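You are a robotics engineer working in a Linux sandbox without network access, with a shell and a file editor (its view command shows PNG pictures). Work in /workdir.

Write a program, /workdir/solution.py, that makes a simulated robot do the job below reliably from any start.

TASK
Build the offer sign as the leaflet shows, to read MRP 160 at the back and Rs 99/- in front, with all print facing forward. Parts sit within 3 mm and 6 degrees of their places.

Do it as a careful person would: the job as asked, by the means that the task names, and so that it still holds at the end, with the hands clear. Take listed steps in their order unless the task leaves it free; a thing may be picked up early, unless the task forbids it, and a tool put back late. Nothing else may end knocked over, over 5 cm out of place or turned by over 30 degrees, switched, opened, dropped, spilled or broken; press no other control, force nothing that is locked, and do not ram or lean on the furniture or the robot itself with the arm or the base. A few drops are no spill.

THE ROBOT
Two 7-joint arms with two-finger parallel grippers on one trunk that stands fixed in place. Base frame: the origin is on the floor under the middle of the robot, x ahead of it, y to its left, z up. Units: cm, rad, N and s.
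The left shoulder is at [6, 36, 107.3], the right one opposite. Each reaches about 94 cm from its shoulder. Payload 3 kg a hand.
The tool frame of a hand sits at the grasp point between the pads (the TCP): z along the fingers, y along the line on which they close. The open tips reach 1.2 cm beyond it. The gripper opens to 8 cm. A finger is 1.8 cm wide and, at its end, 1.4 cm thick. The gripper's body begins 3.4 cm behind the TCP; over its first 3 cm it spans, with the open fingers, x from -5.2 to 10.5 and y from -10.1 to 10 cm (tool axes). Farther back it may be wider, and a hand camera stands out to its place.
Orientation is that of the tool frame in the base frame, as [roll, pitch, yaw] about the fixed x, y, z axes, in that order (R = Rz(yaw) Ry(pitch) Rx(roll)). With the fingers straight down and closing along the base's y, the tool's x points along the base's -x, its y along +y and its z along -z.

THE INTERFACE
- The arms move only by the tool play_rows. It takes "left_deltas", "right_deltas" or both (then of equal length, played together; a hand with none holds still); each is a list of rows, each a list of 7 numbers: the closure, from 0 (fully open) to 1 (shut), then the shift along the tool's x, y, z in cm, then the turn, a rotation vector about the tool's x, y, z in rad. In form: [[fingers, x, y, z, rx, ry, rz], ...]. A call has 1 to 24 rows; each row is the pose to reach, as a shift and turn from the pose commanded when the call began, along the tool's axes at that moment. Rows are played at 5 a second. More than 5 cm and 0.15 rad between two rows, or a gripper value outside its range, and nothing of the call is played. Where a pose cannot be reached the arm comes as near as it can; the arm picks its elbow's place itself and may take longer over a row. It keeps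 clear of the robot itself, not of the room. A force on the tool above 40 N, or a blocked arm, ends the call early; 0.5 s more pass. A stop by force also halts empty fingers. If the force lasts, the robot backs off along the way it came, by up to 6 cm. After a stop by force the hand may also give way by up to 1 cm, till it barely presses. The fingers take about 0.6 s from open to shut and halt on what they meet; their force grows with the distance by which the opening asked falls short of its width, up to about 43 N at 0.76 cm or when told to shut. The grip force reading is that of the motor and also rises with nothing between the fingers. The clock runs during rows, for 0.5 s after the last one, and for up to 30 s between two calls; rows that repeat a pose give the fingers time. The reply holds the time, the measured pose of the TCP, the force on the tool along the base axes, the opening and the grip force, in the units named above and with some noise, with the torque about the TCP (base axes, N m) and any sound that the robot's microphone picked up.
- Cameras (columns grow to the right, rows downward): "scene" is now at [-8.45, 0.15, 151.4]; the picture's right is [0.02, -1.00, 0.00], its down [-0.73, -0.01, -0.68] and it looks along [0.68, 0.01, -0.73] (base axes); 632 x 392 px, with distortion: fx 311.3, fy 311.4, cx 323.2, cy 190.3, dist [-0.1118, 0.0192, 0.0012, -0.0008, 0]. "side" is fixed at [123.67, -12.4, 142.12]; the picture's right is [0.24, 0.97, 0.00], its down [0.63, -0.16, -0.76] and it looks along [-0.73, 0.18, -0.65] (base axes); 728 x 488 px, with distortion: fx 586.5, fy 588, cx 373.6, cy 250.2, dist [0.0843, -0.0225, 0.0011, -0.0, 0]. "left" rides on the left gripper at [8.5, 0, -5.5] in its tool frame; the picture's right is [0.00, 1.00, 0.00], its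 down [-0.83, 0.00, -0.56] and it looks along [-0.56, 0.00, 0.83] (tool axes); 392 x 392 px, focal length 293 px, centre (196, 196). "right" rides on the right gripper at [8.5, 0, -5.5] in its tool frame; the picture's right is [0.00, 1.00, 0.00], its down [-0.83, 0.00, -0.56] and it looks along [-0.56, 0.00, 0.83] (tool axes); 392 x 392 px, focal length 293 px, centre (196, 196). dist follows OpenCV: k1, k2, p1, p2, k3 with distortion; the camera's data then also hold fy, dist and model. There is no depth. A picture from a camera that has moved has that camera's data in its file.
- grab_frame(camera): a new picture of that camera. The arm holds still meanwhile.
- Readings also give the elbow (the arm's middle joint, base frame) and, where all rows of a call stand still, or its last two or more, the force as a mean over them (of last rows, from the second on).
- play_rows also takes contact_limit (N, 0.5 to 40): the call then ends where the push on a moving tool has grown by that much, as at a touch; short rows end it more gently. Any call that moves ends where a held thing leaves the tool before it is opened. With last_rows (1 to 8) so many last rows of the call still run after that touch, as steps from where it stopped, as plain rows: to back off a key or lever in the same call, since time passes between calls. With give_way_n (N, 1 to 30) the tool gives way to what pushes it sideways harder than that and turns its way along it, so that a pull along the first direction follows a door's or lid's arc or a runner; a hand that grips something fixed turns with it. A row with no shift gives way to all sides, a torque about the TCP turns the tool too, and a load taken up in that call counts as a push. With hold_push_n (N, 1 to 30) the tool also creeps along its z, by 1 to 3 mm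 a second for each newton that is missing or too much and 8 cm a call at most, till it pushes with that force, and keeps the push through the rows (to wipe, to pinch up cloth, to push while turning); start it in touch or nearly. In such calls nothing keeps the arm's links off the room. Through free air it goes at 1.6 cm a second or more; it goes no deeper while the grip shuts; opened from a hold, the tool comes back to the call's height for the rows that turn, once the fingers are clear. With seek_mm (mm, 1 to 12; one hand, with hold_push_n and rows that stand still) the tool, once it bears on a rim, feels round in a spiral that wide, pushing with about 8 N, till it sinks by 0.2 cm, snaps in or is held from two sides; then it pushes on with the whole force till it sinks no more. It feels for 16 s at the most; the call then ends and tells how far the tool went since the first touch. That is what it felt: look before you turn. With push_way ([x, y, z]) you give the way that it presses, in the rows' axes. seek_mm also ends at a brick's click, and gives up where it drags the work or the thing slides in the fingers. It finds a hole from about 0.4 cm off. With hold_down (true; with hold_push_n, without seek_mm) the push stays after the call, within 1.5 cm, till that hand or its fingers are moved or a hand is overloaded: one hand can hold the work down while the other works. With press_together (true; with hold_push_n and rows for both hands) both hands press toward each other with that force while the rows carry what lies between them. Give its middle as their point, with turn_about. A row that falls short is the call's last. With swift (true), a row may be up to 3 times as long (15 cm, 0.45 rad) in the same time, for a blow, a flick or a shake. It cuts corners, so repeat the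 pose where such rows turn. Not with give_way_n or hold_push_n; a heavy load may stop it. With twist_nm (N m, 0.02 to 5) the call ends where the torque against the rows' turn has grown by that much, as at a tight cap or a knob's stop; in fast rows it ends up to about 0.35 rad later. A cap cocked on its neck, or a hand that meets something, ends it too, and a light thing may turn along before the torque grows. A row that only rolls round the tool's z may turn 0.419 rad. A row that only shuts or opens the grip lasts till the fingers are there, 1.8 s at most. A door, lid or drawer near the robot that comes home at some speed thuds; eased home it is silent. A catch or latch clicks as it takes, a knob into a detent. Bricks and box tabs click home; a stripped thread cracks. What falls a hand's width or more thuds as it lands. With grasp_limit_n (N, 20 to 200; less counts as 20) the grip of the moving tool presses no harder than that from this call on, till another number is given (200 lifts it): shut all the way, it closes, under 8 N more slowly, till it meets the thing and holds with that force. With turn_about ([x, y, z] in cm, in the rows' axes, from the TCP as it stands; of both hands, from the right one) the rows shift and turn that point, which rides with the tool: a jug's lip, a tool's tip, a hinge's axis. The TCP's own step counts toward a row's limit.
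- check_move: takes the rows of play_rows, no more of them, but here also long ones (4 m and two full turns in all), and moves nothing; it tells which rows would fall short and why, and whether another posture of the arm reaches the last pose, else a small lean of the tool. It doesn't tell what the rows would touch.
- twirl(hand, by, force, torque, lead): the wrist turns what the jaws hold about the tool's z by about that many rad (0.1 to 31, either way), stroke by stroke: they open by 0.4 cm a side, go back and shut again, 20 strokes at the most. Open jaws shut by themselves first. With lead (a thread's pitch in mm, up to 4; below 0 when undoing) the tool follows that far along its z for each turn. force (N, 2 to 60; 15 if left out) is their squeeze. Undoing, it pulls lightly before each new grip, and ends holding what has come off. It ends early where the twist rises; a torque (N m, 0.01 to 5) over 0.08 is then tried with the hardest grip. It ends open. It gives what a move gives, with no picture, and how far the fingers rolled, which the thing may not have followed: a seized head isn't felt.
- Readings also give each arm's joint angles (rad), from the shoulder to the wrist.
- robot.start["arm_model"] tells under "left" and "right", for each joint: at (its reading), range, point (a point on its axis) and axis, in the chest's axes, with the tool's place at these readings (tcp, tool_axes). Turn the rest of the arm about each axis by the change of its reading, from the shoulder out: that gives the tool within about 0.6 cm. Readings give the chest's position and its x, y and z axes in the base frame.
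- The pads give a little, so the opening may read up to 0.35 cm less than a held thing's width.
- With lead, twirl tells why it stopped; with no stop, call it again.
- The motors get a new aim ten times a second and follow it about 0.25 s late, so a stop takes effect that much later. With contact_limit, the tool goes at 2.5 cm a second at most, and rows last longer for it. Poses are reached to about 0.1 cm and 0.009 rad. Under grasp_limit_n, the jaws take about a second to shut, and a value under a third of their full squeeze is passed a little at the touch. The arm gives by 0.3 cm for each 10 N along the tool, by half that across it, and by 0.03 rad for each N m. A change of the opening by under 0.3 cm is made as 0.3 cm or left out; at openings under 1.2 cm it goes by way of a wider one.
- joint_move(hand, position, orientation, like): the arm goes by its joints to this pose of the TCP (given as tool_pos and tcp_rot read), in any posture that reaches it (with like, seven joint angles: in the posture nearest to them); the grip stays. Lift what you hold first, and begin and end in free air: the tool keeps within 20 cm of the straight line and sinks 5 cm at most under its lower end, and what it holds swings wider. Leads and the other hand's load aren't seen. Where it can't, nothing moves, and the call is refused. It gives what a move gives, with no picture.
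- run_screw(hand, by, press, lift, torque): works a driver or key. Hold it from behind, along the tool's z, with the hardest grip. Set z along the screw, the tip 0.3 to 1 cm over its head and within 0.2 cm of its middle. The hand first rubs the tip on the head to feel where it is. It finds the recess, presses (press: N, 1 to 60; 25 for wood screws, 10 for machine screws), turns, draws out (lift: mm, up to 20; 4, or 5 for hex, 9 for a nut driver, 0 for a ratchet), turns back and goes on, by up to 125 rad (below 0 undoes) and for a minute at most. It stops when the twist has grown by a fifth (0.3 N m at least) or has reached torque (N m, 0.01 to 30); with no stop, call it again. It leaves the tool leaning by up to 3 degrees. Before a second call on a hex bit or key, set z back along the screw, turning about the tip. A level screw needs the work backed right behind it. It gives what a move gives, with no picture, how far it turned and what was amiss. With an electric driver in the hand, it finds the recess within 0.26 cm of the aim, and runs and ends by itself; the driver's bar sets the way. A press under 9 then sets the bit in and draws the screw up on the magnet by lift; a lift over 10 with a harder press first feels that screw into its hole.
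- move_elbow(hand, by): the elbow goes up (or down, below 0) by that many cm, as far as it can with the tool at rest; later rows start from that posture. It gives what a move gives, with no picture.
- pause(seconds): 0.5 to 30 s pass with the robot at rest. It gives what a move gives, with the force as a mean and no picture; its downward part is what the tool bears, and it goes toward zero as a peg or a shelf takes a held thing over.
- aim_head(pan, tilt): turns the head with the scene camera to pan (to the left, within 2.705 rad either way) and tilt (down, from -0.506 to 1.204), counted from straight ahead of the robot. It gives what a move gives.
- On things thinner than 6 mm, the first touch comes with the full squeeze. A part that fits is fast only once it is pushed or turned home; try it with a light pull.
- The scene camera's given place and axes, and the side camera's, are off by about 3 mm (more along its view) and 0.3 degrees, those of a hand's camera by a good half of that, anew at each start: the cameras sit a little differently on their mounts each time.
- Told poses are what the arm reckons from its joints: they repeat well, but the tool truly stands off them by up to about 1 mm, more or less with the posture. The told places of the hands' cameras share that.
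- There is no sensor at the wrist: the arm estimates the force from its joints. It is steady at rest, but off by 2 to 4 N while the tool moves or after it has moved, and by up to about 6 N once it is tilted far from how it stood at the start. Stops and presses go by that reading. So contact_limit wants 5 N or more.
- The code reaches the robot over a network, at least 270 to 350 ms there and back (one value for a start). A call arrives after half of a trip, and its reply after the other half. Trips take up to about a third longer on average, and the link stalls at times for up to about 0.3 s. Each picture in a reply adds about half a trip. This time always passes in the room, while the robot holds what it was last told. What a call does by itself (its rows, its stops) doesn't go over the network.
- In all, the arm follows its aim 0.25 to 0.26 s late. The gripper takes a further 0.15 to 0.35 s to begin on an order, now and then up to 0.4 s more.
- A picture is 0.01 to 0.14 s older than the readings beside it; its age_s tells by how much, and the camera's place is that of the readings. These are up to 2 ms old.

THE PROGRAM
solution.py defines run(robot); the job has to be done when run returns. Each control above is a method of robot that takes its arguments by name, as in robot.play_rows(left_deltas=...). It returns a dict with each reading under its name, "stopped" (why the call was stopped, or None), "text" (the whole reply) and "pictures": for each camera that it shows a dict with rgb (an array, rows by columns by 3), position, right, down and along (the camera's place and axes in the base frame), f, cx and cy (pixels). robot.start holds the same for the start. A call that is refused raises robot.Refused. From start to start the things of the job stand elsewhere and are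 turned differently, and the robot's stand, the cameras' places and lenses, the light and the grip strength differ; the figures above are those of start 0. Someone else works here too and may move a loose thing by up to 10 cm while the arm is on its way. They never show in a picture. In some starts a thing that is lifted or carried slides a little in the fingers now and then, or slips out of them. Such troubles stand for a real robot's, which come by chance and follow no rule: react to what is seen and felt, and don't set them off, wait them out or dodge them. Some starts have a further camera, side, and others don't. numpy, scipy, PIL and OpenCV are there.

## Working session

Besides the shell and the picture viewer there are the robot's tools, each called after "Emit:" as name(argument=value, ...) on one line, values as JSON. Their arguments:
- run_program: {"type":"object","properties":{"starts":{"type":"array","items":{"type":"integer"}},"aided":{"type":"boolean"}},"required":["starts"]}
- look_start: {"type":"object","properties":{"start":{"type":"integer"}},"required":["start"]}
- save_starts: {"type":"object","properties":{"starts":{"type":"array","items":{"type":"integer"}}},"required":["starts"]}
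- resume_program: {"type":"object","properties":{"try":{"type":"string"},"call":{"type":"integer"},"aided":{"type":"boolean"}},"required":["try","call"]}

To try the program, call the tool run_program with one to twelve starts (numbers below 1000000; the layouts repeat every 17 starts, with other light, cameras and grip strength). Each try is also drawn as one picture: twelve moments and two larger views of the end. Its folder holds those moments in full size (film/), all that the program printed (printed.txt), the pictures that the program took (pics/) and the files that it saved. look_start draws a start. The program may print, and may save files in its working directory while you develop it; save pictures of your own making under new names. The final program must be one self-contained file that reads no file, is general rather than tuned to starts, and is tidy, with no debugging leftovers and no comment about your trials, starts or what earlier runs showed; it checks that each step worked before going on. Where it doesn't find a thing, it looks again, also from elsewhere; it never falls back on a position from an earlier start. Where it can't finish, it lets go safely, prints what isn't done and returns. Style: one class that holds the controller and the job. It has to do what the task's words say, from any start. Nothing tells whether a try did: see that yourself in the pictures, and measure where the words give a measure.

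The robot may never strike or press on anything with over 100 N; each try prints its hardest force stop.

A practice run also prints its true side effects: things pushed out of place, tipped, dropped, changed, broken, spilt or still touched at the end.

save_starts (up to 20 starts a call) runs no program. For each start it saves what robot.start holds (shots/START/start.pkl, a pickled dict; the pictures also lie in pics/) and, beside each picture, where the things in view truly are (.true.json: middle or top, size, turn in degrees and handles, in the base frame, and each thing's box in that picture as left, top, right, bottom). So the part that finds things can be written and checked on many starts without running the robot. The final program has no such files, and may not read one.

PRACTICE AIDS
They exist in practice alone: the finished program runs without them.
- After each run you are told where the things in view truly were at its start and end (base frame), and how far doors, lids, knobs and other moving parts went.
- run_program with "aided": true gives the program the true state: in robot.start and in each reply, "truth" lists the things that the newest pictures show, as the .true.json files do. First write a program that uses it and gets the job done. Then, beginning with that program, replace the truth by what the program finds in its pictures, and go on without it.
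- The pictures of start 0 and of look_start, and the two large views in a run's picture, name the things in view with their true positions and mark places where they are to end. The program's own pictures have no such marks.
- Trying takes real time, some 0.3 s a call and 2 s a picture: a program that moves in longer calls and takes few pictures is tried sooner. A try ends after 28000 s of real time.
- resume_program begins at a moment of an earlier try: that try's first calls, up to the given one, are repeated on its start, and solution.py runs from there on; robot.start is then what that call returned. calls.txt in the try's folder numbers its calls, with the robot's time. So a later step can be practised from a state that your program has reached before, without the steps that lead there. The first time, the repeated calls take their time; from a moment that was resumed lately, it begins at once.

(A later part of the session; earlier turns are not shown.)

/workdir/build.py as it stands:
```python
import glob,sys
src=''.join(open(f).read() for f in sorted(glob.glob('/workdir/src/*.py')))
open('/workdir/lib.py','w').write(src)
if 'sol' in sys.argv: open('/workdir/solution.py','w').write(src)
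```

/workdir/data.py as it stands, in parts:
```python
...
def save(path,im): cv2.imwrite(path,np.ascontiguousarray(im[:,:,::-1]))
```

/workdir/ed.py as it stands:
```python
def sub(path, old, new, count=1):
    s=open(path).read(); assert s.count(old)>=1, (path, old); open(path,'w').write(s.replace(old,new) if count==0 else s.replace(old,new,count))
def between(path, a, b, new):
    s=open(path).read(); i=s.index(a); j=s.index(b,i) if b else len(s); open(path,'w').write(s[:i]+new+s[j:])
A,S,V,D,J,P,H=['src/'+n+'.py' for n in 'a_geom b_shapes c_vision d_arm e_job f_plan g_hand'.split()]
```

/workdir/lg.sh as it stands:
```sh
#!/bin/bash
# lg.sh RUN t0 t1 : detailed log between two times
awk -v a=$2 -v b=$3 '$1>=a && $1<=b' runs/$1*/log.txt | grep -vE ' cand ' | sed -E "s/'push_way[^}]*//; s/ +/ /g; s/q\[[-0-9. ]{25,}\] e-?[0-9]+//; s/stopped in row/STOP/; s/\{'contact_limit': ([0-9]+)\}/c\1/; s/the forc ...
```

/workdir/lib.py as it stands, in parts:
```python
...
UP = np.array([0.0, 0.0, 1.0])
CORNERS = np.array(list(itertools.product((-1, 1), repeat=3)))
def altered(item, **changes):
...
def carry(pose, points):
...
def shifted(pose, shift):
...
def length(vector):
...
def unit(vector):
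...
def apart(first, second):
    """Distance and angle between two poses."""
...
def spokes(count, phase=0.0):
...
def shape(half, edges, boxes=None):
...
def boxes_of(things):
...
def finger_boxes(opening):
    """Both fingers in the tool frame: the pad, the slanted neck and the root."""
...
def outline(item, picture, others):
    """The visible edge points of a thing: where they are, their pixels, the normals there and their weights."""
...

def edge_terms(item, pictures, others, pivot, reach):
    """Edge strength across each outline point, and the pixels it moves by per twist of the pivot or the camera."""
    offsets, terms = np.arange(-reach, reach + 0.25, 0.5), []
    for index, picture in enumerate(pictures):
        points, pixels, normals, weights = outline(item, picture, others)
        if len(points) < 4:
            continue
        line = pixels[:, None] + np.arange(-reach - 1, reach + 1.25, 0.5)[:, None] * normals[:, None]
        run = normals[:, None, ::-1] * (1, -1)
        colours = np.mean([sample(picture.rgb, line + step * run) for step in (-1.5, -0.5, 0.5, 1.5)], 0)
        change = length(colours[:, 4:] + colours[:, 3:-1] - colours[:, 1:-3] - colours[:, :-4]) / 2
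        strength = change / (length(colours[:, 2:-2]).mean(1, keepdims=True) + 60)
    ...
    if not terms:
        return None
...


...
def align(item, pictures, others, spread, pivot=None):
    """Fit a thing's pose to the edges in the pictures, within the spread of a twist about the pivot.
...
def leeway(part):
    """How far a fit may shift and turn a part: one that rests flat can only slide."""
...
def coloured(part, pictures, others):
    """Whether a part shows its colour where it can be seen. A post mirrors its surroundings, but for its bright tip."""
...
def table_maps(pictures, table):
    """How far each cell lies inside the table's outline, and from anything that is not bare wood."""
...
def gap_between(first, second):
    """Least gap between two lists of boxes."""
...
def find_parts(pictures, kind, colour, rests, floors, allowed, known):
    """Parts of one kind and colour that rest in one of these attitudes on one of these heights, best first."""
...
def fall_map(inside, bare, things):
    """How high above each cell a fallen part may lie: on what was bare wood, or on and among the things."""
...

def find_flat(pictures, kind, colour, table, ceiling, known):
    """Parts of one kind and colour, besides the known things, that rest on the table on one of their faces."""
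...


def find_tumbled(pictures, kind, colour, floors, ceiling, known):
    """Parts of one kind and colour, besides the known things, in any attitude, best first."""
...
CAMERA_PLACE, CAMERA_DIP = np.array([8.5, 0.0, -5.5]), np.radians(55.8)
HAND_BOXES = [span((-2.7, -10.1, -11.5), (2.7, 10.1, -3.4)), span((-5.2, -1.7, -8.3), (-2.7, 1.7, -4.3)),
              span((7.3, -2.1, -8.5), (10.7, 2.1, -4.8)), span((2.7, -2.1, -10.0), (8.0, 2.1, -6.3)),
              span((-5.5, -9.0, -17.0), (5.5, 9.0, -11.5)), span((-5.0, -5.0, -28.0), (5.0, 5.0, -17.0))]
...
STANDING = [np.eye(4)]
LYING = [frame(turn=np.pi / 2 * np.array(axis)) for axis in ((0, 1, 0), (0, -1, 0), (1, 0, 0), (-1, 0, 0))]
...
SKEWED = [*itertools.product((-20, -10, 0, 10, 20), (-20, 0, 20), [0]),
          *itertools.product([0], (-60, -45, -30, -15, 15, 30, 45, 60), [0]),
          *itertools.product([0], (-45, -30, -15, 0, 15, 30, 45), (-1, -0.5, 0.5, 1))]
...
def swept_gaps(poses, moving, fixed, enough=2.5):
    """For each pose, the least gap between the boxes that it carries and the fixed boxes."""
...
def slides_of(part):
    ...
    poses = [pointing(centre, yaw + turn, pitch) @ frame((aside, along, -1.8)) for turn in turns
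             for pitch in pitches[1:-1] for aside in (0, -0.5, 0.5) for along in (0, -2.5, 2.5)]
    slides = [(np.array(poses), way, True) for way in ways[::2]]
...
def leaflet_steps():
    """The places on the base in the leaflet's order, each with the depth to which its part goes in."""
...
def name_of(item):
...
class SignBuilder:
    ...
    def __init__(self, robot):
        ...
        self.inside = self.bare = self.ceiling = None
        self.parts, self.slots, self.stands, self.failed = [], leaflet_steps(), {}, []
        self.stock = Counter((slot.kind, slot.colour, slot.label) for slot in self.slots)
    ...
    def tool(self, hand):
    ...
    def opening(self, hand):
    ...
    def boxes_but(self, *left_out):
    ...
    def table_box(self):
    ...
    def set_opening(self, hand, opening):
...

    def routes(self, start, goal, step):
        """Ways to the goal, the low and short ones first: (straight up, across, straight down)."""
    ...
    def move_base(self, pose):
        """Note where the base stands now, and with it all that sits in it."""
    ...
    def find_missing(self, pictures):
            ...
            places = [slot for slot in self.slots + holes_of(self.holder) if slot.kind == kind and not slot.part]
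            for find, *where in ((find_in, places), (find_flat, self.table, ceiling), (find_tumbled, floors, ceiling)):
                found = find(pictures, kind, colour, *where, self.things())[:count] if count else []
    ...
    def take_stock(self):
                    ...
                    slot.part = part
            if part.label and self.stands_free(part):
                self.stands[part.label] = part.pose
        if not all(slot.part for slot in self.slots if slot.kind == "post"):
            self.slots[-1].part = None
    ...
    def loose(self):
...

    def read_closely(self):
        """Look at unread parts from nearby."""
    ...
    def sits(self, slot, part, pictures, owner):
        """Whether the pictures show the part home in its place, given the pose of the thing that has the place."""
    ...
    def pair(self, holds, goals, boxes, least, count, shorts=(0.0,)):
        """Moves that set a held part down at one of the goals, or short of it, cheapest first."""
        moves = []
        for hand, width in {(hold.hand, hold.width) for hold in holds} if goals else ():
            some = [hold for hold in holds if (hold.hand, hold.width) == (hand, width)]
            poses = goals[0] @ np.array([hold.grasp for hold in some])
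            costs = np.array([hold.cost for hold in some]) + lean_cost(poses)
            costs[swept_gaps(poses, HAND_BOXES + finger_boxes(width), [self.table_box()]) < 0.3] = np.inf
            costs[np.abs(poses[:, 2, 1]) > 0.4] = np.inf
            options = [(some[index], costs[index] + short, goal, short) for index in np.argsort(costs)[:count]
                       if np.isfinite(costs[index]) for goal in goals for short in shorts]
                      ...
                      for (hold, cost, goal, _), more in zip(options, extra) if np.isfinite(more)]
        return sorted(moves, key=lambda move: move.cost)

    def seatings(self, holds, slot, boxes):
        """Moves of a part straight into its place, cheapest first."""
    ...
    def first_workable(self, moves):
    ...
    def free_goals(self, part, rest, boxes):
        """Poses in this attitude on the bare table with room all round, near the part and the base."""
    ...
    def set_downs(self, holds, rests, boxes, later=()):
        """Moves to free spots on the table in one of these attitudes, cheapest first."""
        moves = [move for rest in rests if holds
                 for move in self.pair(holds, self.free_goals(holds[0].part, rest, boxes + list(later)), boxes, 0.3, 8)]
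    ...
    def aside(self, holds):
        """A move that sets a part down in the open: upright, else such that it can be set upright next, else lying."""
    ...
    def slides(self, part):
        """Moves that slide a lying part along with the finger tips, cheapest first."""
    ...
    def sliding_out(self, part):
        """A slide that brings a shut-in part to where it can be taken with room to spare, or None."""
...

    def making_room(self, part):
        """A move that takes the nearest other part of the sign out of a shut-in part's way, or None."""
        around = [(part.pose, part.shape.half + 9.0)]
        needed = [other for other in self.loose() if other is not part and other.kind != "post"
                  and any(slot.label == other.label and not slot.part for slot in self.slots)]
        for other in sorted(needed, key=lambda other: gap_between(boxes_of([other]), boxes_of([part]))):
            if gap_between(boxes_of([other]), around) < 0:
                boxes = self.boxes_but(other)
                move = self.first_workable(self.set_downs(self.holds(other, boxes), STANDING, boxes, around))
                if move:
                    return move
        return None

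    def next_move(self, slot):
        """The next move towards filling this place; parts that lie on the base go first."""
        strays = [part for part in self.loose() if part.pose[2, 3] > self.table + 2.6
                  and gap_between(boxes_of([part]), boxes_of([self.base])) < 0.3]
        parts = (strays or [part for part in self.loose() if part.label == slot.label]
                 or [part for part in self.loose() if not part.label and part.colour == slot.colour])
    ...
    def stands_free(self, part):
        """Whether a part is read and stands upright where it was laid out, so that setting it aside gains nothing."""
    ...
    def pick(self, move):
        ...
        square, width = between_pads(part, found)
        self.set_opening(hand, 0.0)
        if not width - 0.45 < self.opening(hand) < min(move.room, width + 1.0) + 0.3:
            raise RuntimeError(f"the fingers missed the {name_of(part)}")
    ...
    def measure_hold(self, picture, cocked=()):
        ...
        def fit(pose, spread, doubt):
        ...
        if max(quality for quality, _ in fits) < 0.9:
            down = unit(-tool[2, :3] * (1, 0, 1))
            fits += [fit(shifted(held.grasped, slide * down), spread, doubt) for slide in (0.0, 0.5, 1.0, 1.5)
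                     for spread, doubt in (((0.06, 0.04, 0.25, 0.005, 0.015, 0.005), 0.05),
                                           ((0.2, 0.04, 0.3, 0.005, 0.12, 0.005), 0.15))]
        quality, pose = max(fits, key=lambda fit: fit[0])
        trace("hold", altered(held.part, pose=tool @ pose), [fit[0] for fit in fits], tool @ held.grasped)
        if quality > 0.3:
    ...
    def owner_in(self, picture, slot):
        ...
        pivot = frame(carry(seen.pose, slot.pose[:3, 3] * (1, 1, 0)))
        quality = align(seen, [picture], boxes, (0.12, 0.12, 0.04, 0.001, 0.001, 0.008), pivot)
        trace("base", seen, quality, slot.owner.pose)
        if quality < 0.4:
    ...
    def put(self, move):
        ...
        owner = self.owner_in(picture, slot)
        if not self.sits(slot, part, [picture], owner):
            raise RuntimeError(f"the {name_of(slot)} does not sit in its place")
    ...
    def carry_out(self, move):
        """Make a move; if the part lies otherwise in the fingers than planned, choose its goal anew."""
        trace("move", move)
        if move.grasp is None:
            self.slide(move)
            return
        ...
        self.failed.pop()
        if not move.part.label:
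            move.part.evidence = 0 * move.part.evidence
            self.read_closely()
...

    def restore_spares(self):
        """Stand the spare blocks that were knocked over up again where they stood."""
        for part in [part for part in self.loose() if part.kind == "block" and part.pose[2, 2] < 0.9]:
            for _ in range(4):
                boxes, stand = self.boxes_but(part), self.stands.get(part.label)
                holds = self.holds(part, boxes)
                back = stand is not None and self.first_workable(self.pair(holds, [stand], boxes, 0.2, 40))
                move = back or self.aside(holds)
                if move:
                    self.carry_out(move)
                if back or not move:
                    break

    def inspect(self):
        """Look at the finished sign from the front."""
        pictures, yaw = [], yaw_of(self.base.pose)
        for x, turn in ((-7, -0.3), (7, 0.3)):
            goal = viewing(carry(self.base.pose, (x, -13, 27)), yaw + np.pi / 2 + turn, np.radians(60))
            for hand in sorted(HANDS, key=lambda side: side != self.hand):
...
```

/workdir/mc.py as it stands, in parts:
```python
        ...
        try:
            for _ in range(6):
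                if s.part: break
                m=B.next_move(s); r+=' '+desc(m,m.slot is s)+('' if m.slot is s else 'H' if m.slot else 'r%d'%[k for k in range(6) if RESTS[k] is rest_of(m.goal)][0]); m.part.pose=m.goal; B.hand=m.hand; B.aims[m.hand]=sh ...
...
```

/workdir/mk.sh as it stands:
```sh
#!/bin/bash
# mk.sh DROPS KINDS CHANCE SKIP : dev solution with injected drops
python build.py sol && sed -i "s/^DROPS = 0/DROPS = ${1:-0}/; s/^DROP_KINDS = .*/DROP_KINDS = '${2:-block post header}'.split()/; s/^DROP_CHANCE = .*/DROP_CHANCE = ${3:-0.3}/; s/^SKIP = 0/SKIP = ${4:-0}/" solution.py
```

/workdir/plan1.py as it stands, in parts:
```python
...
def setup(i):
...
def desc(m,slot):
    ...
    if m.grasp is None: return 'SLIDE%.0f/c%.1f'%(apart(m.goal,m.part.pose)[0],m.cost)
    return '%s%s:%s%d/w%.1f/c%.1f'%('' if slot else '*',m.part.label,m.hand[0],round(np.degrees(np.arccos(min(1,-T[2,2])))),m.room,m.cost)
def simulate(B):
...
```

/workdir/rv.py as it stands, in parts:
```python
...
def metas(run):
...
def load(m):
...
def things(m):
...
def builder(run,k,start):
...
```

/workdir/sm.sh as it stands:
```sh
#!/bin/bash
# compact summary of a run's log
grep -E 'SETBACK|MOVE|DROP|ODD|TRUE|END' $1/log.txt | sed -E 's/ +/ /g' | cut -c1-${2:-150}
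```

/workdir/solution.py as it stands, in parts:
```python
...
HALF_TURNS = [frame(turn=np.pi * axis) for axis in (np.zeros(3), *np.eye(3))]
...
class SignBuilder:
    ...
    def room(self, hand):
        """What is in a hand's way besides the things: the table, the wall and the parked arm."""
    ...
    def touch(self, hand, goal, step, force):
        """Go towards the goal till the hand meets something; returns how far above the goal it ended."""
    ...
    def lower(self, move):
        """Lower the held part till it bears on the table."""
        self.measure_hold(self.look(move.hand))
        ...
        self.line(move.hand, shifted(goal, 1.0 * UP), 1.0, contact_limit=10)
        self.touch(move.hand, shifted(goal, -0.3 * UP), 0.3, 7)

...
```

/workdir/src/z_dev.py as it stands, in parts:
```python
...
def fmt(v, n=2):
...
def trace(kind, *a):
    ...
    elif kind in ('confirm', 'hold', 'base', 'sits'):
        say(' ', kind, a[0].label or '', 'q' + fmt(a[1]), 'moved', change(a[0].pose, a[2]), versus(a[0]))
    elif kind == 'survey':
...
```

```bash
cd /workdir && ./lg.sh 021_start45 275 292 130 | grep -v ' pic'; echo; ./lg.sh 021_start48 360 392 130 | grep -v ' pic' | tail -22;  ./lg.sh 021_start48 478 512 130 | grep -v ' pic'
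```

```text
 279.8 l 5 [65.20 14.13 81.68] o2.59 g0 F[-1 -1 -0]  
 279.8 confirm post q[0.88] moved [-0.06 -0.18 0.00][0.0 -0.0 0.3] err [-0.13 -0.11 -0.02] yaw -90.4 tilt 90.0/90
 282.7 l 5 c8 [65.14 13.98 77.67] o2.59 g0 F[-3 0 -0]  
 282.7 confirm post q[0.89] moved [-0.02 -0.02 0.04][-0.0 0.0 -0.0] err [-0.15 -0.13 0.02] yaw -89.3 tilt 90.0/90
 286.0 l 9 c6 [65.13 14.03 75.20] o2.58 g0 F[-3 1 2]  
 287.0 l 1 [65.13 14.03 75.20] o2.59 g0 F[-2 0 0]  
 287.0 confirm post q[0.87] moved [0.07 0.23 0.13][-0.0 0.0 0.0] err [-0.08 0.10 0.16] yaw 90.2 tilt 90.0/90
 289.3 l 3 [65.13 14.03 75.20] o1.08 g41 F[-2 0 -0]  
 290.5 l 2 [65.14 14.03 76.49] o1.08 g41 F[-2 -0 -0]  
 290.5 hold post q[0.96] moved [-0.03 0.01 -0.01][-0.1 0.1 0.0] err [-0.03 0.12 0.13] yaw 85.7 tilt 90.2/90
 290.5 SETBACK the post lies badly in the fingers <- 

 360.3 l 9 [62.24 28.67 109.34] o0.30 g0 F[1 -1 2]  
 362.9 l 9 [63.50 22.39 94.81] o0.30 g0 F[2 2 1]  
 365.3 l 8 [64.59 16.86 81.96] o0.30 g0 F[1 2 0]  
 365.3 confirm post q[0.98] moved [0.05 -0.22 -0.00][0.0 0.0 -0.3] err [0.13 -0.05 0.03] yaw -91.6 tilt 90.0/90
 368.6 l 5 c8 [64.62 16.60 77.05] o0.30 g0 F[2 -1 1]  
 370.8 l 7 c6 [64.60 16.59 75.81] o0.30 g0 F[0 1 1]  
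 371.8 l 1 [64.59 16.59 75.81] o0.30 g0 F[0 1 1]  
 374.5 l 9 c15 [64.43 19.81 75.78] o0.30 g0 F[2 0 0]  
 376.5 l 6 [64.40 19.86 81.81] o0.30 g0 F[2 0 0]  
 376.5 confirm post q[1.00] moved [0.08 -0.02 0.00][-0.0 0.0 -1.0] err [0.14 -0.04 0.03] yaw 86.9 tilt 90.0/90
 376.5 MOVE post left to slot w1.2/7.0 cost 28.8 lean 0->90
 381.5 l 10 [60.72 22.46 81.76] o7.95 g0 F[0 -1 2]  
 381.5 confirm post q[0.92] moved [-0.01 -0.05 -0.00][0.0 -0.0 -0.1] err [0.13 -0.09 0.03] yaw 87.6 tilt 90.0/90
 384.5 l 5 c8 [60.75 22.37 77.64] o7.95 g0 F[1 -0 2]  
 384.5 confirm post q[0.98] moved [0.00 0.00 -0.01][0.0 -0.0 -0.0] err [0.13 -0.09 0.03] yaw 88.5 tilt 90.0/90
 387.9 l 9 c6 [60.79 22.42 75.23] o7.95 g0 F[2 0 2]  STOP 9 (left hand): touch
 389.0 l 1 [60.70 22.41 75.36] o7.95 g0 F[1 0 1]  
 389.0 confirm post q[0.98] moved [-0.01 -0.01 0.02][0.0 -0.0 0.0] err [0.12 -0.10 0.05] yaw 89.1 tilt 90.0/90
 391.7 l 3 [60.72 22.41 75.36] o0.00 g34 F[1 0 1]  
 478.0 r 1 [63.30 22.73 75.30] o8.00 g0 F[-2 -1 4]  
 478.0 confirm post q[0.95] moved [0.02 -0.01 0.00][-0.0 -0.0 -0.1] err [-0.11 -0.07 0.01] yaw -87.3 tilt 90.0/90
 480.7 r 3 [63.30 22.72 75.30] o1.07 g44 F[-0 -1 4]  
 482.0 r 2 [63.32 22.67 76.47] o1.07 g45 F[-1 -0 -0]  
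 482.0 hold post q[0.46 0.55 0.39 0.33 0.37 0.17 0.38 0.08 0.03] moved [-0.03 -0.01 0.25][0.3 -0.3 0.0] err [-0.97 -0.84 0.23] yaw
 482.0 MOVE post right to slot w1.2/0.0 cost 17.3 lean 10->80
 486.1 r 10 [64.14 21.11 92.51] o1.07 g44 F[-2 1 0]  
 489.1 r 10 [66.27 17.23 92.49] o1.07 g44 F[-2 1 -0]  
 490.4 r 0 elbow [66.25 17.26 92.49] o1.07 g44 F[-1 2 -2]  
 493.1 r 9 [68.17 13.74 92.52] o1.07 g44 F[-3 2 -3]  
 494.8 r 0 elbow [68.20 13.73 92.51] o1.07 g44 F[-3 2 -4]  
 497.5 r 9 [69.71 10.95 89.28] o1.07 g44 F[-2 2 -3]  
 497.5 hold post q[0.50 0.42 0.39 0.78 0.75 0.93 0.83 0.91 0.81] moved [0.01 0.09 -1.02][0.5 -0.1 0.0] err [-0.14 -0.21 0.13] yaw 
 497.5 base q[0.00] moved [0.01 -0.13 -0.00][0.0 -0.0 0.0] err [0.05 -0.07 0.04] yaw -0.0 tilt 0.0/0
 497.5 SETBACK the base is not where it should be <- put/put/insert/owner_in
 499.9 r 15 c7 [69.79 10.98 88.15] o1.07 g44 F[-2 2 -3]  STOP 2 (right hand): touch
 501.5 r 3 [69.69 10.98 88.16] o2.48 g0 F[-2 3 -3]  
 503.6 r 6 [69.73 10.94 94.10] o2.48 g0 F[-3 2 -2]  
 504.9 r 0 elbow [69.73 10.99 94.18] o2.48 g0 F[-2 2 -3]  
 507.7 r 9 [58.62 5.80 95.66] o8.00 g0 F[-1 2 -1]  
 510.3 r 9 [47.38 0.59 97.02] o8.00 g0 F[1 1 -0]  
```

```bash
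cd /workdir && cat >> rv.py <<'EOF'
def at(run,t,start):
    M=metas(run); k=[i for i,m in enumerate(M) if m['t']>t][0]
    B,m=builder(run,k,start); B.move_base(B.base.pose); B.table=B.base.pose[2,3]-2.9
    P=[load(x) for x in M[:12]]; i0,b0=table_maps(P,B.table); B.ceiling=fall_map(i0,b0,[t for t in things(M[14]) if t.kind!='leaflet'])
    return B
def top(B,p,extra=(),S=400,R=22):
    im=np.full((S,S,3),235,np.uint8); c=p.pose[:2,3]
    def px(P): return np.round((np.asarray(P)[...,:2]-c)*(1,-1)*S/(2*R)+S/2).astype(np.int32)
    for t in [B.leaflet]+[t for t in B.things() if t is not B.leaflet]:
        for T,h in boxes_of([t])[::-1]:
            col=(255,0,0) if t is p else {'base':(90,90,110),'leaflet':(200,200,255),'holder':(200,150,90),'header':(0,120,0),'post':(0,0,0)}.get(t.kind,(220,200,0))
            hull=cv2.convexHull(px(carry(T,CORNERS*h))); cv2.fillConvexPoly(im,hull,col); cv2.polylines(im,[hull],True,(0,0,0))
    for T,h in extra: cv2.polylines(im,[cv2.convexHull(px(carry(T,CORNERS*h)))],True,(255,0,255))
    return im
EOF
cat > t18.py <<'EOF'
from rv import *
B=at('021_start45',452,45); p=[p for p in B.parts if p.kind=='post' and p.pose[2,3]<76][0]
S=B.slides(p); print(len(S),[(m.hand,round(apart(m.goal,p.pose)[0],1)) for m in S])
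save('v/a.png',top(B,p,[b for m in S for b in boxes_of([altered(p,pose=m.goal)])]))
EOF
python t18.py
```

```text
0 []
```

View /workdir/v/a.png

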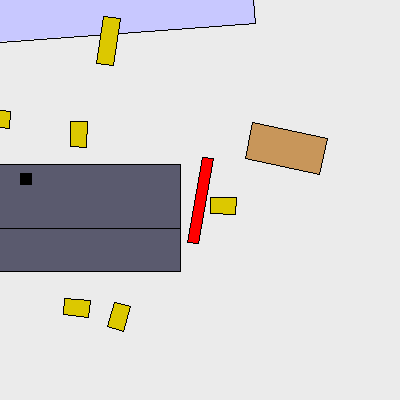

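```bash
cd /workdir && cat > e.py <<'EOF'
from ed import *
# upright posts
between(V,'def find_flat(','def find_tumbled(','''def find_flat(pictures, kind, colour, floors, ceiling, known):
    """Parts of one kind and colour, besides the known things, that rest on one of their faces."""
    rests, others = LYING[:1] if kind == "post" else STANDING + LYING[:3:2], boxes_of(known)
    found = find_parts(pictures, kind, colour, rests, floors[:1], ceiling > 0, known)
    if kind == "post":
        found += [altered(part, colour=colour) for tip in ("grey", "white")
                  for part in find_parts(pictures, kind, tip, STANDING, floors, ceiling > 0, known)]
    fits = [(align(part, pictures, others, leeway(part)), part) for part in found if coloured(part, pictures, others)]
    found = []
    for quality, part in sorted(fits, key=lambda fit: -fit[0]):
        if quality > 0.6 and gap_between(boxes_of([part]), boxes_of(found)) > -0.4:
            found.append(part)
    return found


''')
sub(J,"(find_flat, self.table, ceiling)","(find_flat, floors, ceiling)")
sub(D,"for along in (0, -2.5, 2.5)]","for along in (0, -2.5, 2.5, -4, 4)]")
# planning
sub(P,'''            costs[swept_gaps(poses, HAND_BOXES + finger_boxes(width), [self.table_box()]) < 0.3] = np.inf
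            costs[np.abs(poses[:, 2, 1]) > 0.4] = np.inf
''','''            costs += 10 * np.maximum(poses[:, 2, :3] @ CAMERA_AXIS + 0.4, 0)
            gaps = swept_gaps(poses, HAND_BOXES + finger_boxes(width), [self.table_box()]) + max(shorts)
            costs[(gaps < 0.3) | (np.abs(poses[:, 2, 1]) > 0.4)] = np.inf
''')
sub(D,"HAND_BOXES = [","CAMERA_AXIS = np.array([-np.cos(CAMERA_DIP), 0.0, np.sin(CAMERA_DIP)])\nHAND_BOXES = [")
between(P,'        moves = [move for rest in rests if holds','        return sorted(moves, key=lambda move: move.cost)\n\n    def staging','''        moves = []
        for rest in rests if holds else ():
            goals, height = self.free_goals(holds[0].part, rest, boxes + list(later)), np.abs(rest[2, :3]) @ holds[0].part.shape.half
            moves += self.pair(holds, goals, boxes, 0.3, 8, (0.0, 0.5) if height < 1.3 else (0.0,))
''')
between(P,'    def making_room(','    def next_move(','''    def making_room(self, part):
        """A move that takes a neighbour out of a shut-in part's way, the sign's own parts first; or None."""
        own, around = boxes_of([part]), [(part.pose, part.shape.half + 9.0)]
        near = [other for other in self.loose() if other is not part and other.kind != "post"]
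        if self.holder and gap_between(boxes_of([self.holder]), boxes_of(self.parts)) > -0.3:
            near.append(self.holder)
        for other in sorted(near, key=lambda other: gap_between(boxes_of([other]), own) + 10 * self.is_spare(other)):
            if gap_between(boxes_of([other]), own) < (5 if self.is_spare(other) else 8):
                boxes = self.boxes_but(other)
                move = self.first_workable(self.set_downs(self.holds(other, boxes), STANDING, boxes, around))
                if move:
                    return move
        return None

    def is_spare(self, item):
        return not any(slot.label == item.label for slot in self.slots)

''')
sub(J,'''            if part.label and self.stands_free(part):
                self.stands[part.label] = part.pose
''','''        for item in self.spares():
            if item.pose[2, 2] > 0.99 and name_of(item) not in self.shifted:
                self.stands[name_of(item)] = item.pose
''')
sub(J,'''    def read_closely(self):''','''    def spares(self):
        """The movable things that are no part of the sign."""
        return [item for item in (self.holder, *self.parts) if item and self.is_spare(item)]

    def read_closely(self):''')
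sub(J,"self.parts, self.slots, self.stands, self.failed = [], leaflet_steps(), {}, []","self.parts, self.slots, self.failed, self.stands, self.shifted = [], leaflet_steps(), [], {}, set()")
sub(H,'''        trace("move", move)
        if move.grasp is None:''','''        trace("move", move)
        self.shifted.add(name_of(move.part))
        if move.grasp is None:''')
sub(H,"        if not move.part.label:\n","        if move.part.colour and not move.part.label:\n")
between(H,'    def restore_spares(','    def inspect(','''    def restore_spares(self):
        """Put what was moved aside or knocked over, and is no part of the sign, back where it stood."""
        for item in self.spares():
            for _ in range(4):
                stand, boxes = self.stands.get(name_of(item)), self.boxes_but(item)
                if item.pose[2, 2] > 0.9 and (stand is None or max(np.divide(apart(item.pose, stand), (3, 0.3))) < 1):
                    break
                holds = self.holds(item, boxes) or self.holds(item, boxes, SKEWED)
                goals = [shifted(stand, shift) for shift in (0 * UP, *(2 * spokes(8)))] if stand is not None else []
                goals = [goal for goal in goals if swept_gaps(goal[None], item.shape.boxes, boxes)[0] > 0.3]
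                move = self.first_workable(self.pair(holds, goals[:1], boxes, 0.2, 40) or self.pair(holds, goals, boxes, 0.2, 40))
                move = move or item.pose[2, 2] < 0.9 and (self.aside(holds) or self.sliding_out(item))
                if not move:
                    print(f"The {name_of(item)} cannot be put back.")
                    break
                self.carry_out(move)

''')
# handling
sub(H,'''        self.set_opening(hand, 0.0)
        if not width''','''        if move.room > width + 0.1:
            self.narrow(hand, width + 0.6)
        self.set_opening(hand, 0.0)
        if not width''')
sub(J,'''    def routes(self''','''    def narrow(self, hand, opening):
        """Close the fingers slowly, so that they shove a part along and do not flick it."""
        rows = [[1 - step / 8, 0, 0, 0, 0, 0, 0] for step in np.arange(self.opening(hand) - 0.35, opening, -0.35).tolist()]
        if rows:
            self.state = self.robot.play_rows(**{hand + "_deltas": rows})

    def routes(self''')
between(H,'            down = unit(-tool[2, :3]','        quality, pose = max(fits','''            down = unit(-tool[2, :3] * (1, 0, 1))
            slides = [step * down for step in (0, 0.5, 1, 1.5)] + [step * np.cross(down, (0, 1, 0)) for step in (-1, -0.5, 0.5, 1)]
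            fits += [fit(shifted(held.grasped, slide), spread, doubt) for slide in slides
                     for spread, doubt in (((0.06, 0.04, 0.25, 0.005, 0.015, 0.005), 0.05),
                                           ((0.2, 0.04, 0.3, 0.005, 0.12, 0.005), 0.15))]
''')
sub(H,'''        quality = align(seen, [picture], boxes, (0.12, 0.12, 0.04, 0.001, 0.001, 0.008), pivot)
''','''        if not in_sight(seen, [picture], boxes):
            return seen.pose
        quality = align(seen, [picture], boxes, (0.12, 0.12, 0.04, 0.001, 0.001, 0.008), pivot)
''')
sub(H,'''        if not self.sits(slot, part, [picture], owner):''','''        if in_sight(part, [picture], self.boxes_but(part)) and not self.sits(slot, part, [picture], owner):''')
sub(V,'''def edge_terms(''','''def in_sight(item, pictures, others):
    """Whether the pictures show enough of a thing's outline to judge its pose by."""
    return sum(outline(item, picture, others)[3].sum() for picture in pictures) > 15


def edge_terms(''')
sub('src/z_dev.py',"'q' + fmt(a[1])","'q' + fmt(a[1] if np.size(a[1]) < 4 else [a[1][0], max(a[1]), np.argmax(a[1])])")
sub('plan1.py',"'%s%s:%s%d/w%.1f/c%.1f'%('' if slot else '*',m.part.label,","'%s%s:%s%d/w%.1f/c%.1f'%('' if slot else '*',m.part.label or m.part.kind,")
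sub('mc.py',"for _ in range(6):","for _ in range(8):")
sub(H,"            for _ in range(6):\n                if not slot.part:","            for _ in range(8):\n                if not slot.part:")
EOF
python e.py && python build.py && (timeout 560 python mc.py post 20 1 d > p1.txt & timeout 560 python mc.py post 20 2 d > p2.txt; wait; cat p1.txt p2.txt | grep -E 'BAD|holder|\*[58]|True' | cut -c1-160)
```

```text
7 ok   *BLEACH:r0/w2.4/c4.0r0 *holder:l0/w4.0/c2.0r0 SLIDE9/c4.1r1 post:l0/w1.2/c26.1 t23
post {True: 20}
7 ok   *holder:l0/w4.0/c3.3r0 *post:l0/w7.0/c26.1H post:l0/w1.2/c0.5 t8
2 ok   *BLEACH:r10/w2.4/c7.0r0 *holder:l0/w4.0/c2.7r0 *post:l10/w4.8/c21.5H post:l0/w1.2/c0.5 t6
post {True: 20}
```

```bash
cd /workdir && (timeout 570 python mc.py block 30 3 d > p1.txt & (timeout 570 python mc.py header 14 4 d > p2.txt); wait; cat p1.txt | cut -c1-150 | grep -E 'BAD|SLIDE|True|t[3-9][0-9]|r5'; cut -c1-150 p2.txt | sed 's/BLEACH//g')
```

```text
2 BAD  *6:r0/w2.8/c1.6r5 *6:r0/w1.8/c0.7r5 *6:r0/w1.8/c0.7r5 *6:r0/w1.8/c0.7r5 *6:r0/w1.8/c0.7r5 *6:r0/w1.8/c0.7r5 *6:r0/w1.8/c0.7r5 *6:r0/w1.8/c0.7r5
6 ok   SLIDE10/c3.7r4 *0:r0/w4.6/c21.5r4 *0:r30/w2.8/c18.6r0 0:r0/w1.8/c0.7 t17
11 ok   SLIDE10/c4.2r3 *Rs:r20/w4.6/c24.6r3 *Rs:r30/w2.8/c19.3r0 Rs:l0/w2.8/c1.5 t16
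6 ok   SLIDE16/c6.8r3 *9:l10/w2.8/c22.9r3 *9:l30/w2.8/c21.6r0 9:l0/w1.8/c3.8 t15
block {True: 29, False: 1}
12 ok   *:r50/w6.2/c34.9r2 :r40/w2.4/c13.1 t18
14 ok   *:r30/w6.2/c34.4r2 *:r40/w2.4/c16.3r0 :r0/w2.4/c1.2 t9
8 ok   *:r50/w6.2/c35.3r2 :l60/w2.4/c15.7 t12
13 ok   *:r50/w6.2/c34.9r2 :l40/w2.4/c13.7 t12
15 ok   *:r30/w6.2/c31.6r1 *:r40/w2.4/c16.3r0 :r0/w2.4/c1.2 t21
11 ok   *:l50/w6.2/c35.1r1 :r40/w2.4/c13.5 t25
4 ok   *:r20/w6.2/c32.7r1 :r40/w2.4/c13.1 t14
2 ok   *holder:l0/w4.0/c2.5r0 SLIDE6/c2.3r4 *:l10/w6.2/c39.4r1 :l30/w2.4/c13.2 t16
14 ok   *:r30/w6.2/c32.1r2 *:r40/w2.4/c16.3r0 :r0/w2.4/c1.2 t10
7 ok   SLIDE4/c1.7r4 *:r50/w6.2/c35.1r1 :l30/w2.4/c13.6 t12
12 ok   *:r30/w6.2/c30.9r1 :r40/w2.4/c13.1 t21
16 ok   *:r20/w6.2/c36.9r2 *:r40/w2.4/c16.1r0 :r0/w2.4/c1.0 t22
2 ok   SLIDE2/c0.9r3 *:r50/w6.2/c34.8r1 :r40/w2.4/c13.1 t13
5 BAD  FAIL t2
header {True: 13, False: 1}
```

```bash
cd /workdir && cat > e.py <<'EOF'
from ed import *
sub(P,"(0.0, 0.5) if height < 1.3 else (0.0,)","(0.0, 0.5) if height < 2 else (0.0,)")
sub(H,'''        """Lower the held part till it bears on the table."""''','''        """Lower the held part till it bears on the table, or as far as the hand's body has room."""''')
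sub(H,'''        self.touch(move.hand, shifted(goal, -0.3 * UP), 0.3, 7)''','''        room = swept_gaps(goal[None], HAND_BOXES, [self.table_box()])[0]
        self.touch(move.hand, shifted(goal, max(-0.3, 0.2 - room) * UP), 0.3, 7)''')
EOF
python e.py && ./mk.sh 1 header 1.0 8 && sed -i 's/^OFFSETS = \(.*\) \* 3/OFFSETS = (\1 * 2)[:7]/' solution.py && cat > t19.py <<'EOF'
from plan1 import *
for i in (0,2,5,9):
    B=setup(i); p=[p for p in B.parts if p.label=='6'][0]; p.pose=p.pose@HALF_TURNS[1]; s=B.slots[2]; r=''
    for _ in range(5):
        m=B.next_move(s); r+=' '+desc(m,m.slot); p.pose=m.goal
        if m.slot: break
    print(i,r,flush=True)
EOF
python t19.py
```

```text
0  *6:l0/w1.8/c1.5 *6:l0/w1.8/c1.1 *6:l0/w1.8/c1.1 *6:l0/w1.8/c1.1 *6:l0/w1.8/c1.1
2  *6:r40/w1.8/c30.1 6:r30/w1.8/c15.2
5  *6:r40/w1.8/c13.9 *6:r0/w1.8/c17.1 *6:r30/w1.8/c16.7 6:r0/w1.8/c0.7
9  *6:l20/w1.8/c5.2 *6:r40/w1.8/c16.0 *6:r0/w1.8/c17.1 *6:r30/w1.8/c16.7 6:r0/w1.8/c0.7
```

Emit:
run_program(starts=[49,50,51,52], aided=true)

```text
start 49: the program ran to its end; ended at 363 s after 207 calls; force stops 0; side effects: none; picture: runs/022_start49/film.png
truly, at the start (base frame, cm): sign base middle [63.5, 7.5, 76.9], turned 175.0 degrees; red word block middle [56.7, 19.3, 76.3], turned -13.0 degrees; white one block middle [49.8, 16.3, 76.3], turned -46.0 degrees; white six block middle [76.4, -2.4, 76.3], turned -8.0 degrees; white zero block middle [41.7, 24.9, 76.3], turned -46.0 degrees; green word block middle [48.5, 0.7, 76.3], turned 4.0 degrees; yellow nine block middle [76.1, 28.5, 76.3], turned -44.0 degrees; yellow nine block middle [42.5, 6.3, 76.3], turned -37.0 degrees; yellow stroke block middle [87.2, 18.7, 76.3], turned -171.0 degrees; sign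 post middle [71.7, 22.1, 79.3], turned -113.0 degrees; sign post middle [76.1, 20.2, 79.3], turned -113.0 degrees; sign header middle [57.0, 24.6, 77.1], turned -2.0 degrees; sign leaflet middle [60.1, 42.8, 87.3], turned 2.0 degrees; white eight block middle [48.2, 6.5, 76.3], turned -4.0 degrees; post holder middle [73.9, 21.1, 75.5], turned 67.0 degrees
truly, at the end (base frame, cm): sign base middle [63.5, 7.5, 76.9], turned 175.0 degrees; red word block middle [56.7, 19.3, 76.3], turned -13.0 degrees; white one block middle [49.8, 16.3, 76.3], turned -46.0 degrees; white six block middle [76.4, -2.4, 76.3], turned -8.0 degrees; white zero block middle [41.7, 24.9, 76.3], turned -46.0 degrees; green word block middle [48.5, 0.7, 76.3], turned 4.0 degrees; yellow nine block middle [76.1, 28.5, 76.3], turned -44.0 degrees; yellow nine block middle [42.5, 6.3, 76.3], turned -37.0 degrees; yellow stroke block middle [87.2, 18.7, 76.3], turned -171.0 degrees; sign post middle [70.1, 2.7, 81.6], turned 178.0 degrees; sign post middle [56.2, 3.8, 81.6], turned 178.0 degrees; sign header middle [63.1, 3.1, 87.6], turned 175.0 degrees; sign leaflet middle [60.1, 42.8, 87.3], turned 2.0 degrees
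Setback: the part slipped out of the fingers.
Setback: the base is not to be seen.
The yellow block 9 cannot be put back.
The sign is built.

start 50: the program ran to its end; ended at 415 s after 226 calls; force stops 0; side effects: none; picture: runs/022_start50/film.png
truly, at the start (base frame, cm): sign base middle [63.3, 2.7, 76.9], turned -4.0 degrees; red word block middle [78.5, -12.8, 76.3], turned 37.0 degrees; white one block middle [45.1, 8.8, 76.3], turned -49.0 degrees; white six block middle [74.6, 15.9, 76.3], turned -134.0 degrees; white zero block middle [40.8, -2.6, 76.3], turned 118.0 degrees; green word block middle [56.3, -7.0, 76.3], turned -179.0 degrees; yellow nine block middle [67.7, -15.8, 76.3], turned 134.0 degrees; yellow nine block middle [74.8, -7.8, 76.3], turned 4.0 degrees; yellow stroke block middle [64.8, -8.6, 76.3], turned -54.0 degrees; sign post middle [80.3, 12.0, 79.3], turned -64.0 degrees; sign post middle [84.6, 14.1, 79.3], turned -64.0 degrees; sign header middle [49.1, 14.1, 77.1], turned -3.0 degrees; sign leaflet middle [62.7, 35.6, 87.3], turned -13.0 degrees; white eight block middle [48.2, -3.5, 76.3], turned -4.0 degrees; yellow five block middle [77.5, 3.5, 76.3], turned -2.0 degrees; post holder middle [82.5, 13.0, 75.5], turned 116.0 degrees
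truly, at the end (base frame, cm): sign base middle [63.3, 2.7, 76.9], turned -4.0 degrees; red word block middle [78.5, -12.8, 76.3], turned 37.0 degrees; white one block middle [45.1, 8.8, 76.3], turned -49.0 degrees; white six block middle [74.6, 15.9, 76.3], turned -134.0 degrees; white zero block middle [40.8, -2.6, 76.3], turned 118.0 degrees; green word block middle [56.3, -7.0, 76.3], turned -179.0 degrees; yellow nine block middle [67.7, -15.8, 76.3], turned 134.0 degrees; yellow nine block middle [74.8, -7.8, 76.3], turned 4.0 degrees; yellow stroke block middle [64.8, -8.6, 76.3], turned -54.0 degrees; sign post middle [56.6, 7.5, 81.5], turned 175.0 degrees; sign post middle [70.5, 6.5, 81.5], turned 175.0 degrees; sign header middle [63.6, 7.0, 87.6], turned -4.0 degrees; sign leaflet middle [62.7, 35.6, 87.3], turned -13.0 degrees
Setback: the part slipped out of the fingers.
The yellow block 9 cannot be put back.
The sign is built.

start 51: the program ran to its end; ended at 801 s after 411 calls; force stops 0; side effects: none; picture: runs/022_start51/film.png
truly, at the start (base frame, cm): sign base middle [62.2, 2.1, 76.9], turned -57.0 degrees; red word block middle [83.9, -4.4, 76.3], turned -61.0 degrees; white one block middle [68.1, -12.4, 76.3], turned -22.0 degrees; white six block middle [76.9, 0.7, 76.3], turned 115.0 degrees; white zero block middle [48.1, 11.6, 76.3], turned 179.0 degrees; green word block middle [42.8, 10.4, 76.3], turned -35.0 degrees; yellow nine block middle [83.1, 3.2, 76.3], turned 120.0 degrees; yellow nine block middle [43.1, 2.1, 76.3], turned 148.0 degrees; yellow stroke block middle [69.2, 21.8, 76.3], turned 5.0 degrees; sign post middle [78.9, 15.8, 79.3], turned -110.0 degrees; sign post middle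 [83.4, 14.2, 79.3], turned -110.0 degrees; sign header middle [52.4, 21.6, 77.1], turned -5.0 degrees; sign leaflet middle [62.7, 36.5, 87.3], turned 2.0 degrees; white eight block middle [48.2, 1.5, 76.3], turned -4.0 degrees; yellow five block middle [77.5, 8.5, 76.3], turned -2.0 degrees
truly, at the end (base frame, cm): sign base middle [62.2, 2.1, 76.9], turned -57.0 degrees; red word block middle [83.9, -4.4, 76.3], turned -61.0 degrees; white one block middle [68.1, -12.4, 76.3], turned -22.0 degrees; white six block middle [76.9, 0.7, 76.3], turned 115.0 degrees; white zero block middle [48.1, 11.6, 76.3], turned 179.0 degrees; green word block middle [42.8, 10.4, 76.3], turned -35.0 degrees; yellow nine block middle [83.1, 3.2, 76.3], turned 120.0 degrees; yellow nine block middle [43.1, 2.1, 76.3], turned 148.0 degrees; yellow stroke block middle [69.2, 21.8, 76.3], turned 6.0 degrees; sign post middle [62.1, 10.3, 81.5], turned 135.0 degrees; sign post middle [69.6, -1.5, 81.5], turned 122.0 degrees; sign header middle [65.9, 4.4, 87.6], turned -57.0 degrees; sign leaflet middle [61.8, 45.5, 87.3], turned 7.0 degrees
Setback: the part slipped out of the fingers.
Setback: the header is not to be seen.
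Setback: no way to take hold of the header.
The yellow block 9 cannot be put back.
The sign is built.

start 52: the program ran to its end; ended at 344 s after 187 calls; force stops 0; side effects: none; picture: runs/022_start52/film.png
truly, at the start (base frame, cm): sign base middle [50.2, 6.0, 76.9], turned -107.0 degrees; red word block middle [68.4, -4.6, 76.3], turned 8.0 degrees; white one block middle [62.4, -2.6, 76.3], turned -42.0 degrees; white six block middle [76.2, -15.7, 76.3], turned 146.0 degrees; white zero block middle [63.5, -9.1, 76.3], turned -80.0 degrees; green word block middle [54.1, -13.4, 76.3], turned -28.0 degrees; yellow nine block middle [43.2, -11.4, 76.3], turned -132.0 degrees; yellow nine block middle [32.4, -12.4, 76.3], turned 73.0 degrees; yellow stroke block middle [41.0, -16.9, 76.3], turned -19.0 degrees; sign post middle [64.4, 15.0, 79.3], turned -82.0 degrees; sign post middle [69.2, 15.6, 79.3], turned -82.0 degrees; sign header middle [34.6, 9.6, 77.1], turned 65.0 degrees; sign leaflet middle [52.9, 34.6, 87.3], turned 10.0 degrees; post holder middle [66.8, 15.3, 75.5], turned 98.0 degrees; white eight block middle [38.2, -3.5, 76.3], turned -4.0 degrees; yellow five block middle [67.5, 3.5, 76.3], turned -2.0 degrees
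truly, at the end (base frame, cm): sign base middle [50.2, 6.0, 76.9], turned -107.0 degrees; red word block middle [68.4, -4.6, 76.3], turned 8.0 degrees; white one block middle [62.4, -2.6, 76.3], turned -42.0 degrees; white six block middle [76.2, -15.7, 76.3], turned 146.0 degrees; white zero block middle [63.5, -9.1, 76.3], turned -80.0 degrees; green word block middle [54.1, -13.4, 76.3], turned -28.0 degrees; yellow nine block middle [43.2, -11.4, 76.3], turned -132.0 degrees; yellow nine block middle [32.4, -12.4, 76.3], turned 73.0 degrees; yellow stroke block middle [41.0, -16.9, 76.3], turned -19.0 degrees; sign post middle [52.1, -1.9, 81.5], turned 88.0 degrees; sign post middle [56.3, 11.4, 81.5], turned 123.0 degrees; sign header middle [54.3, 4.7, 87.6], turned -108.0 degrees; sign leaflet middle [52.9, 34.6, 87.3], turned 10.0 degrees
Setback: the part slipped out of the fingers.
The yellow block 9 cannot be put back.
The sign is built.
```

```bash
cd /workdir && for s in 49 50 51 52; do echo == $s; ./sm.sh runs/022_start$s 120 | grep -v 'MOVE post' | awk '{k=$2$3$4$5$6; if (seen[k]++<2 || $2=="MOVE") print}'; done; grep leaflet runs/022_start51/log.txt | cut -c1-110; python - <<'EOF'
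from rv import *
last=None
for m in metas('022_start51'):
    for t in m['truth'] or []:
        if 'sign leaflet' in t['name'] and (last is None or length(np.array(t['centre'])-last)>.2): last=np.array(t['centre']); print(m['t'],last,t['yaw'])
EOF
```

```text
== 49
 170.4 MOVE BLEACH left to slot w2.4/2.4 cost 1.3 lean 0->0
 188.7 DROP BLEACH [62.0 6.5 94.3]
 191.9 SETBACK the part slipped out of the fingers <- put/set_opening
 253.6 SETBACK the base is not to be seen <- locate_base
 317.3 MOVE BLEACH left to slot w2.4/2.4 cost 1.0 lean 0->0
 363.2 END
== 50
 199.6 MOVE BLEACH right to slot w2.4/2.4 cost 1.4 lean 0->0
 224.9 DROP BLEACH [51.5 12.9 94.5]
 228.7 SETBACK the part slipped out of the fingers <- put/set_opening
 326.8 ODD header green None [51.2 13.1 77.1] up[0.00 0.00 1.00] err [-5.07 20.14 0.78] 
 326.8 MOVE None right to table [54.0 18.0 77.1] w2.4/2.4 cost 1.4 lean 0->0
 369.0 MOVE BLEACH right to slot w2.4/2.4 cost 1.0 lean 0->0
 414.6 END
== 51
 209.2 MOVE BLEACH right to slot w2.4/7.0 cost 2.5 lean 0->0
 240.8 DROP BLEACH [57.1 13.7 94.6]
 244.6 SETBACK the part slipped out of the fingers <- put/set_opening
 305.3 TRUE yellow stroke block [72.2, 24.4, 74.9] 90
 305.3 TRUE sign header [65.1, 23.5, 77.2] 142
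 305.3 SETBACK the header is not to be seen <- next_move
 408.9 ODD header green None [65.1 23.7 77.3] up[0.00 0.61 0.79] err [22.31 13.29 0.97] 
 408.9 TRUE yellow stroke block [72.5, 26.0, 74.9] 90
 408.9 TRUE sign header [64.9, 21.9, 75.2] 90
 408.9 MOVE None left to table [51.0 -6.0 75.6] w4.0/4.0 cost 2.0 lean 0->0
 441.5 SETBACK no way to take hold of the header <- next_move
 512.3 ODD header green None [65.0 22.1 75.3] up[0.00 1.00 -0.00] err [22.16 11.73 -1.04] 
 512.3 ODD block yellow /- [72.6 26.2 75.0] up[-0.00 -1.00 0.00] err [0.08 0.19 0.09] 
 512.3 MOVE None right to table [54.0 18.0 84.1] w6.2/6.2 cost 31.9 lean 30->60
 600.2 MOVE BLEACH left to slot w2.4/2.4 cost 13.6 lean 30->60
 646.6 MOVE None left to table [81.2 15.2 75.6] w4.0/4.0 cost 2.0 lean 0->0
 685.4 MOVE /- left to table [51.0 -6.0 75.0] w2.8/2.8 cost 21.3 lean 0->0
 722.6 MOVE /- left to table [51.0 -6.0 76.4] w2.8/2.8 cost 15.8 lean 30->60
 754.9 MOVE /- left to table [69.2 22.0 76.4] w1.8/1.8 cost 0.7 lean 0->0
 801.1 END
== 52
 186.1 MOVE BLEACH right to slot w2.4/2.4 cost 1.8 lean 0->0
 216.2 DROP BLEACH [38.4 8.5 94.4]
 220.0 SETBACK the part slipped out of the fingers <- put/set_opening
 279.3 MOVE BLEACH right to slot w2.4/2.4 cost 1.7 lean 7->0
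 343.8 END
 136.2     leaflet  None [63.2 36.9 87.1] err [0.46 0.39 -0.25] yaw 0.0 tilt 0.0/0
 305.3     leaflet  None [62.9 36.6 87.3] err [0.21 0.14 0.00] yaw 0.0 tilt 0.0/0
 408.9     leaflet  None [100.9 8.2 87.3] err [39.10 -37.25 0.00] yaw -97.0 tilt 0.0/0
 512.3     leaflet  None [62.0 45.8 87.3] err [0.19 0.35 0.00] yaw -1.0 tilt 0.0/0
8.5 [62.7 36.5 87.3] 2.0
403.8 [62.8 42.5 87.3] 2.0
406.6 [62.9 42.7 87.3] 2.0
408.9 [61.8 45.5 87.3] 7.0
```

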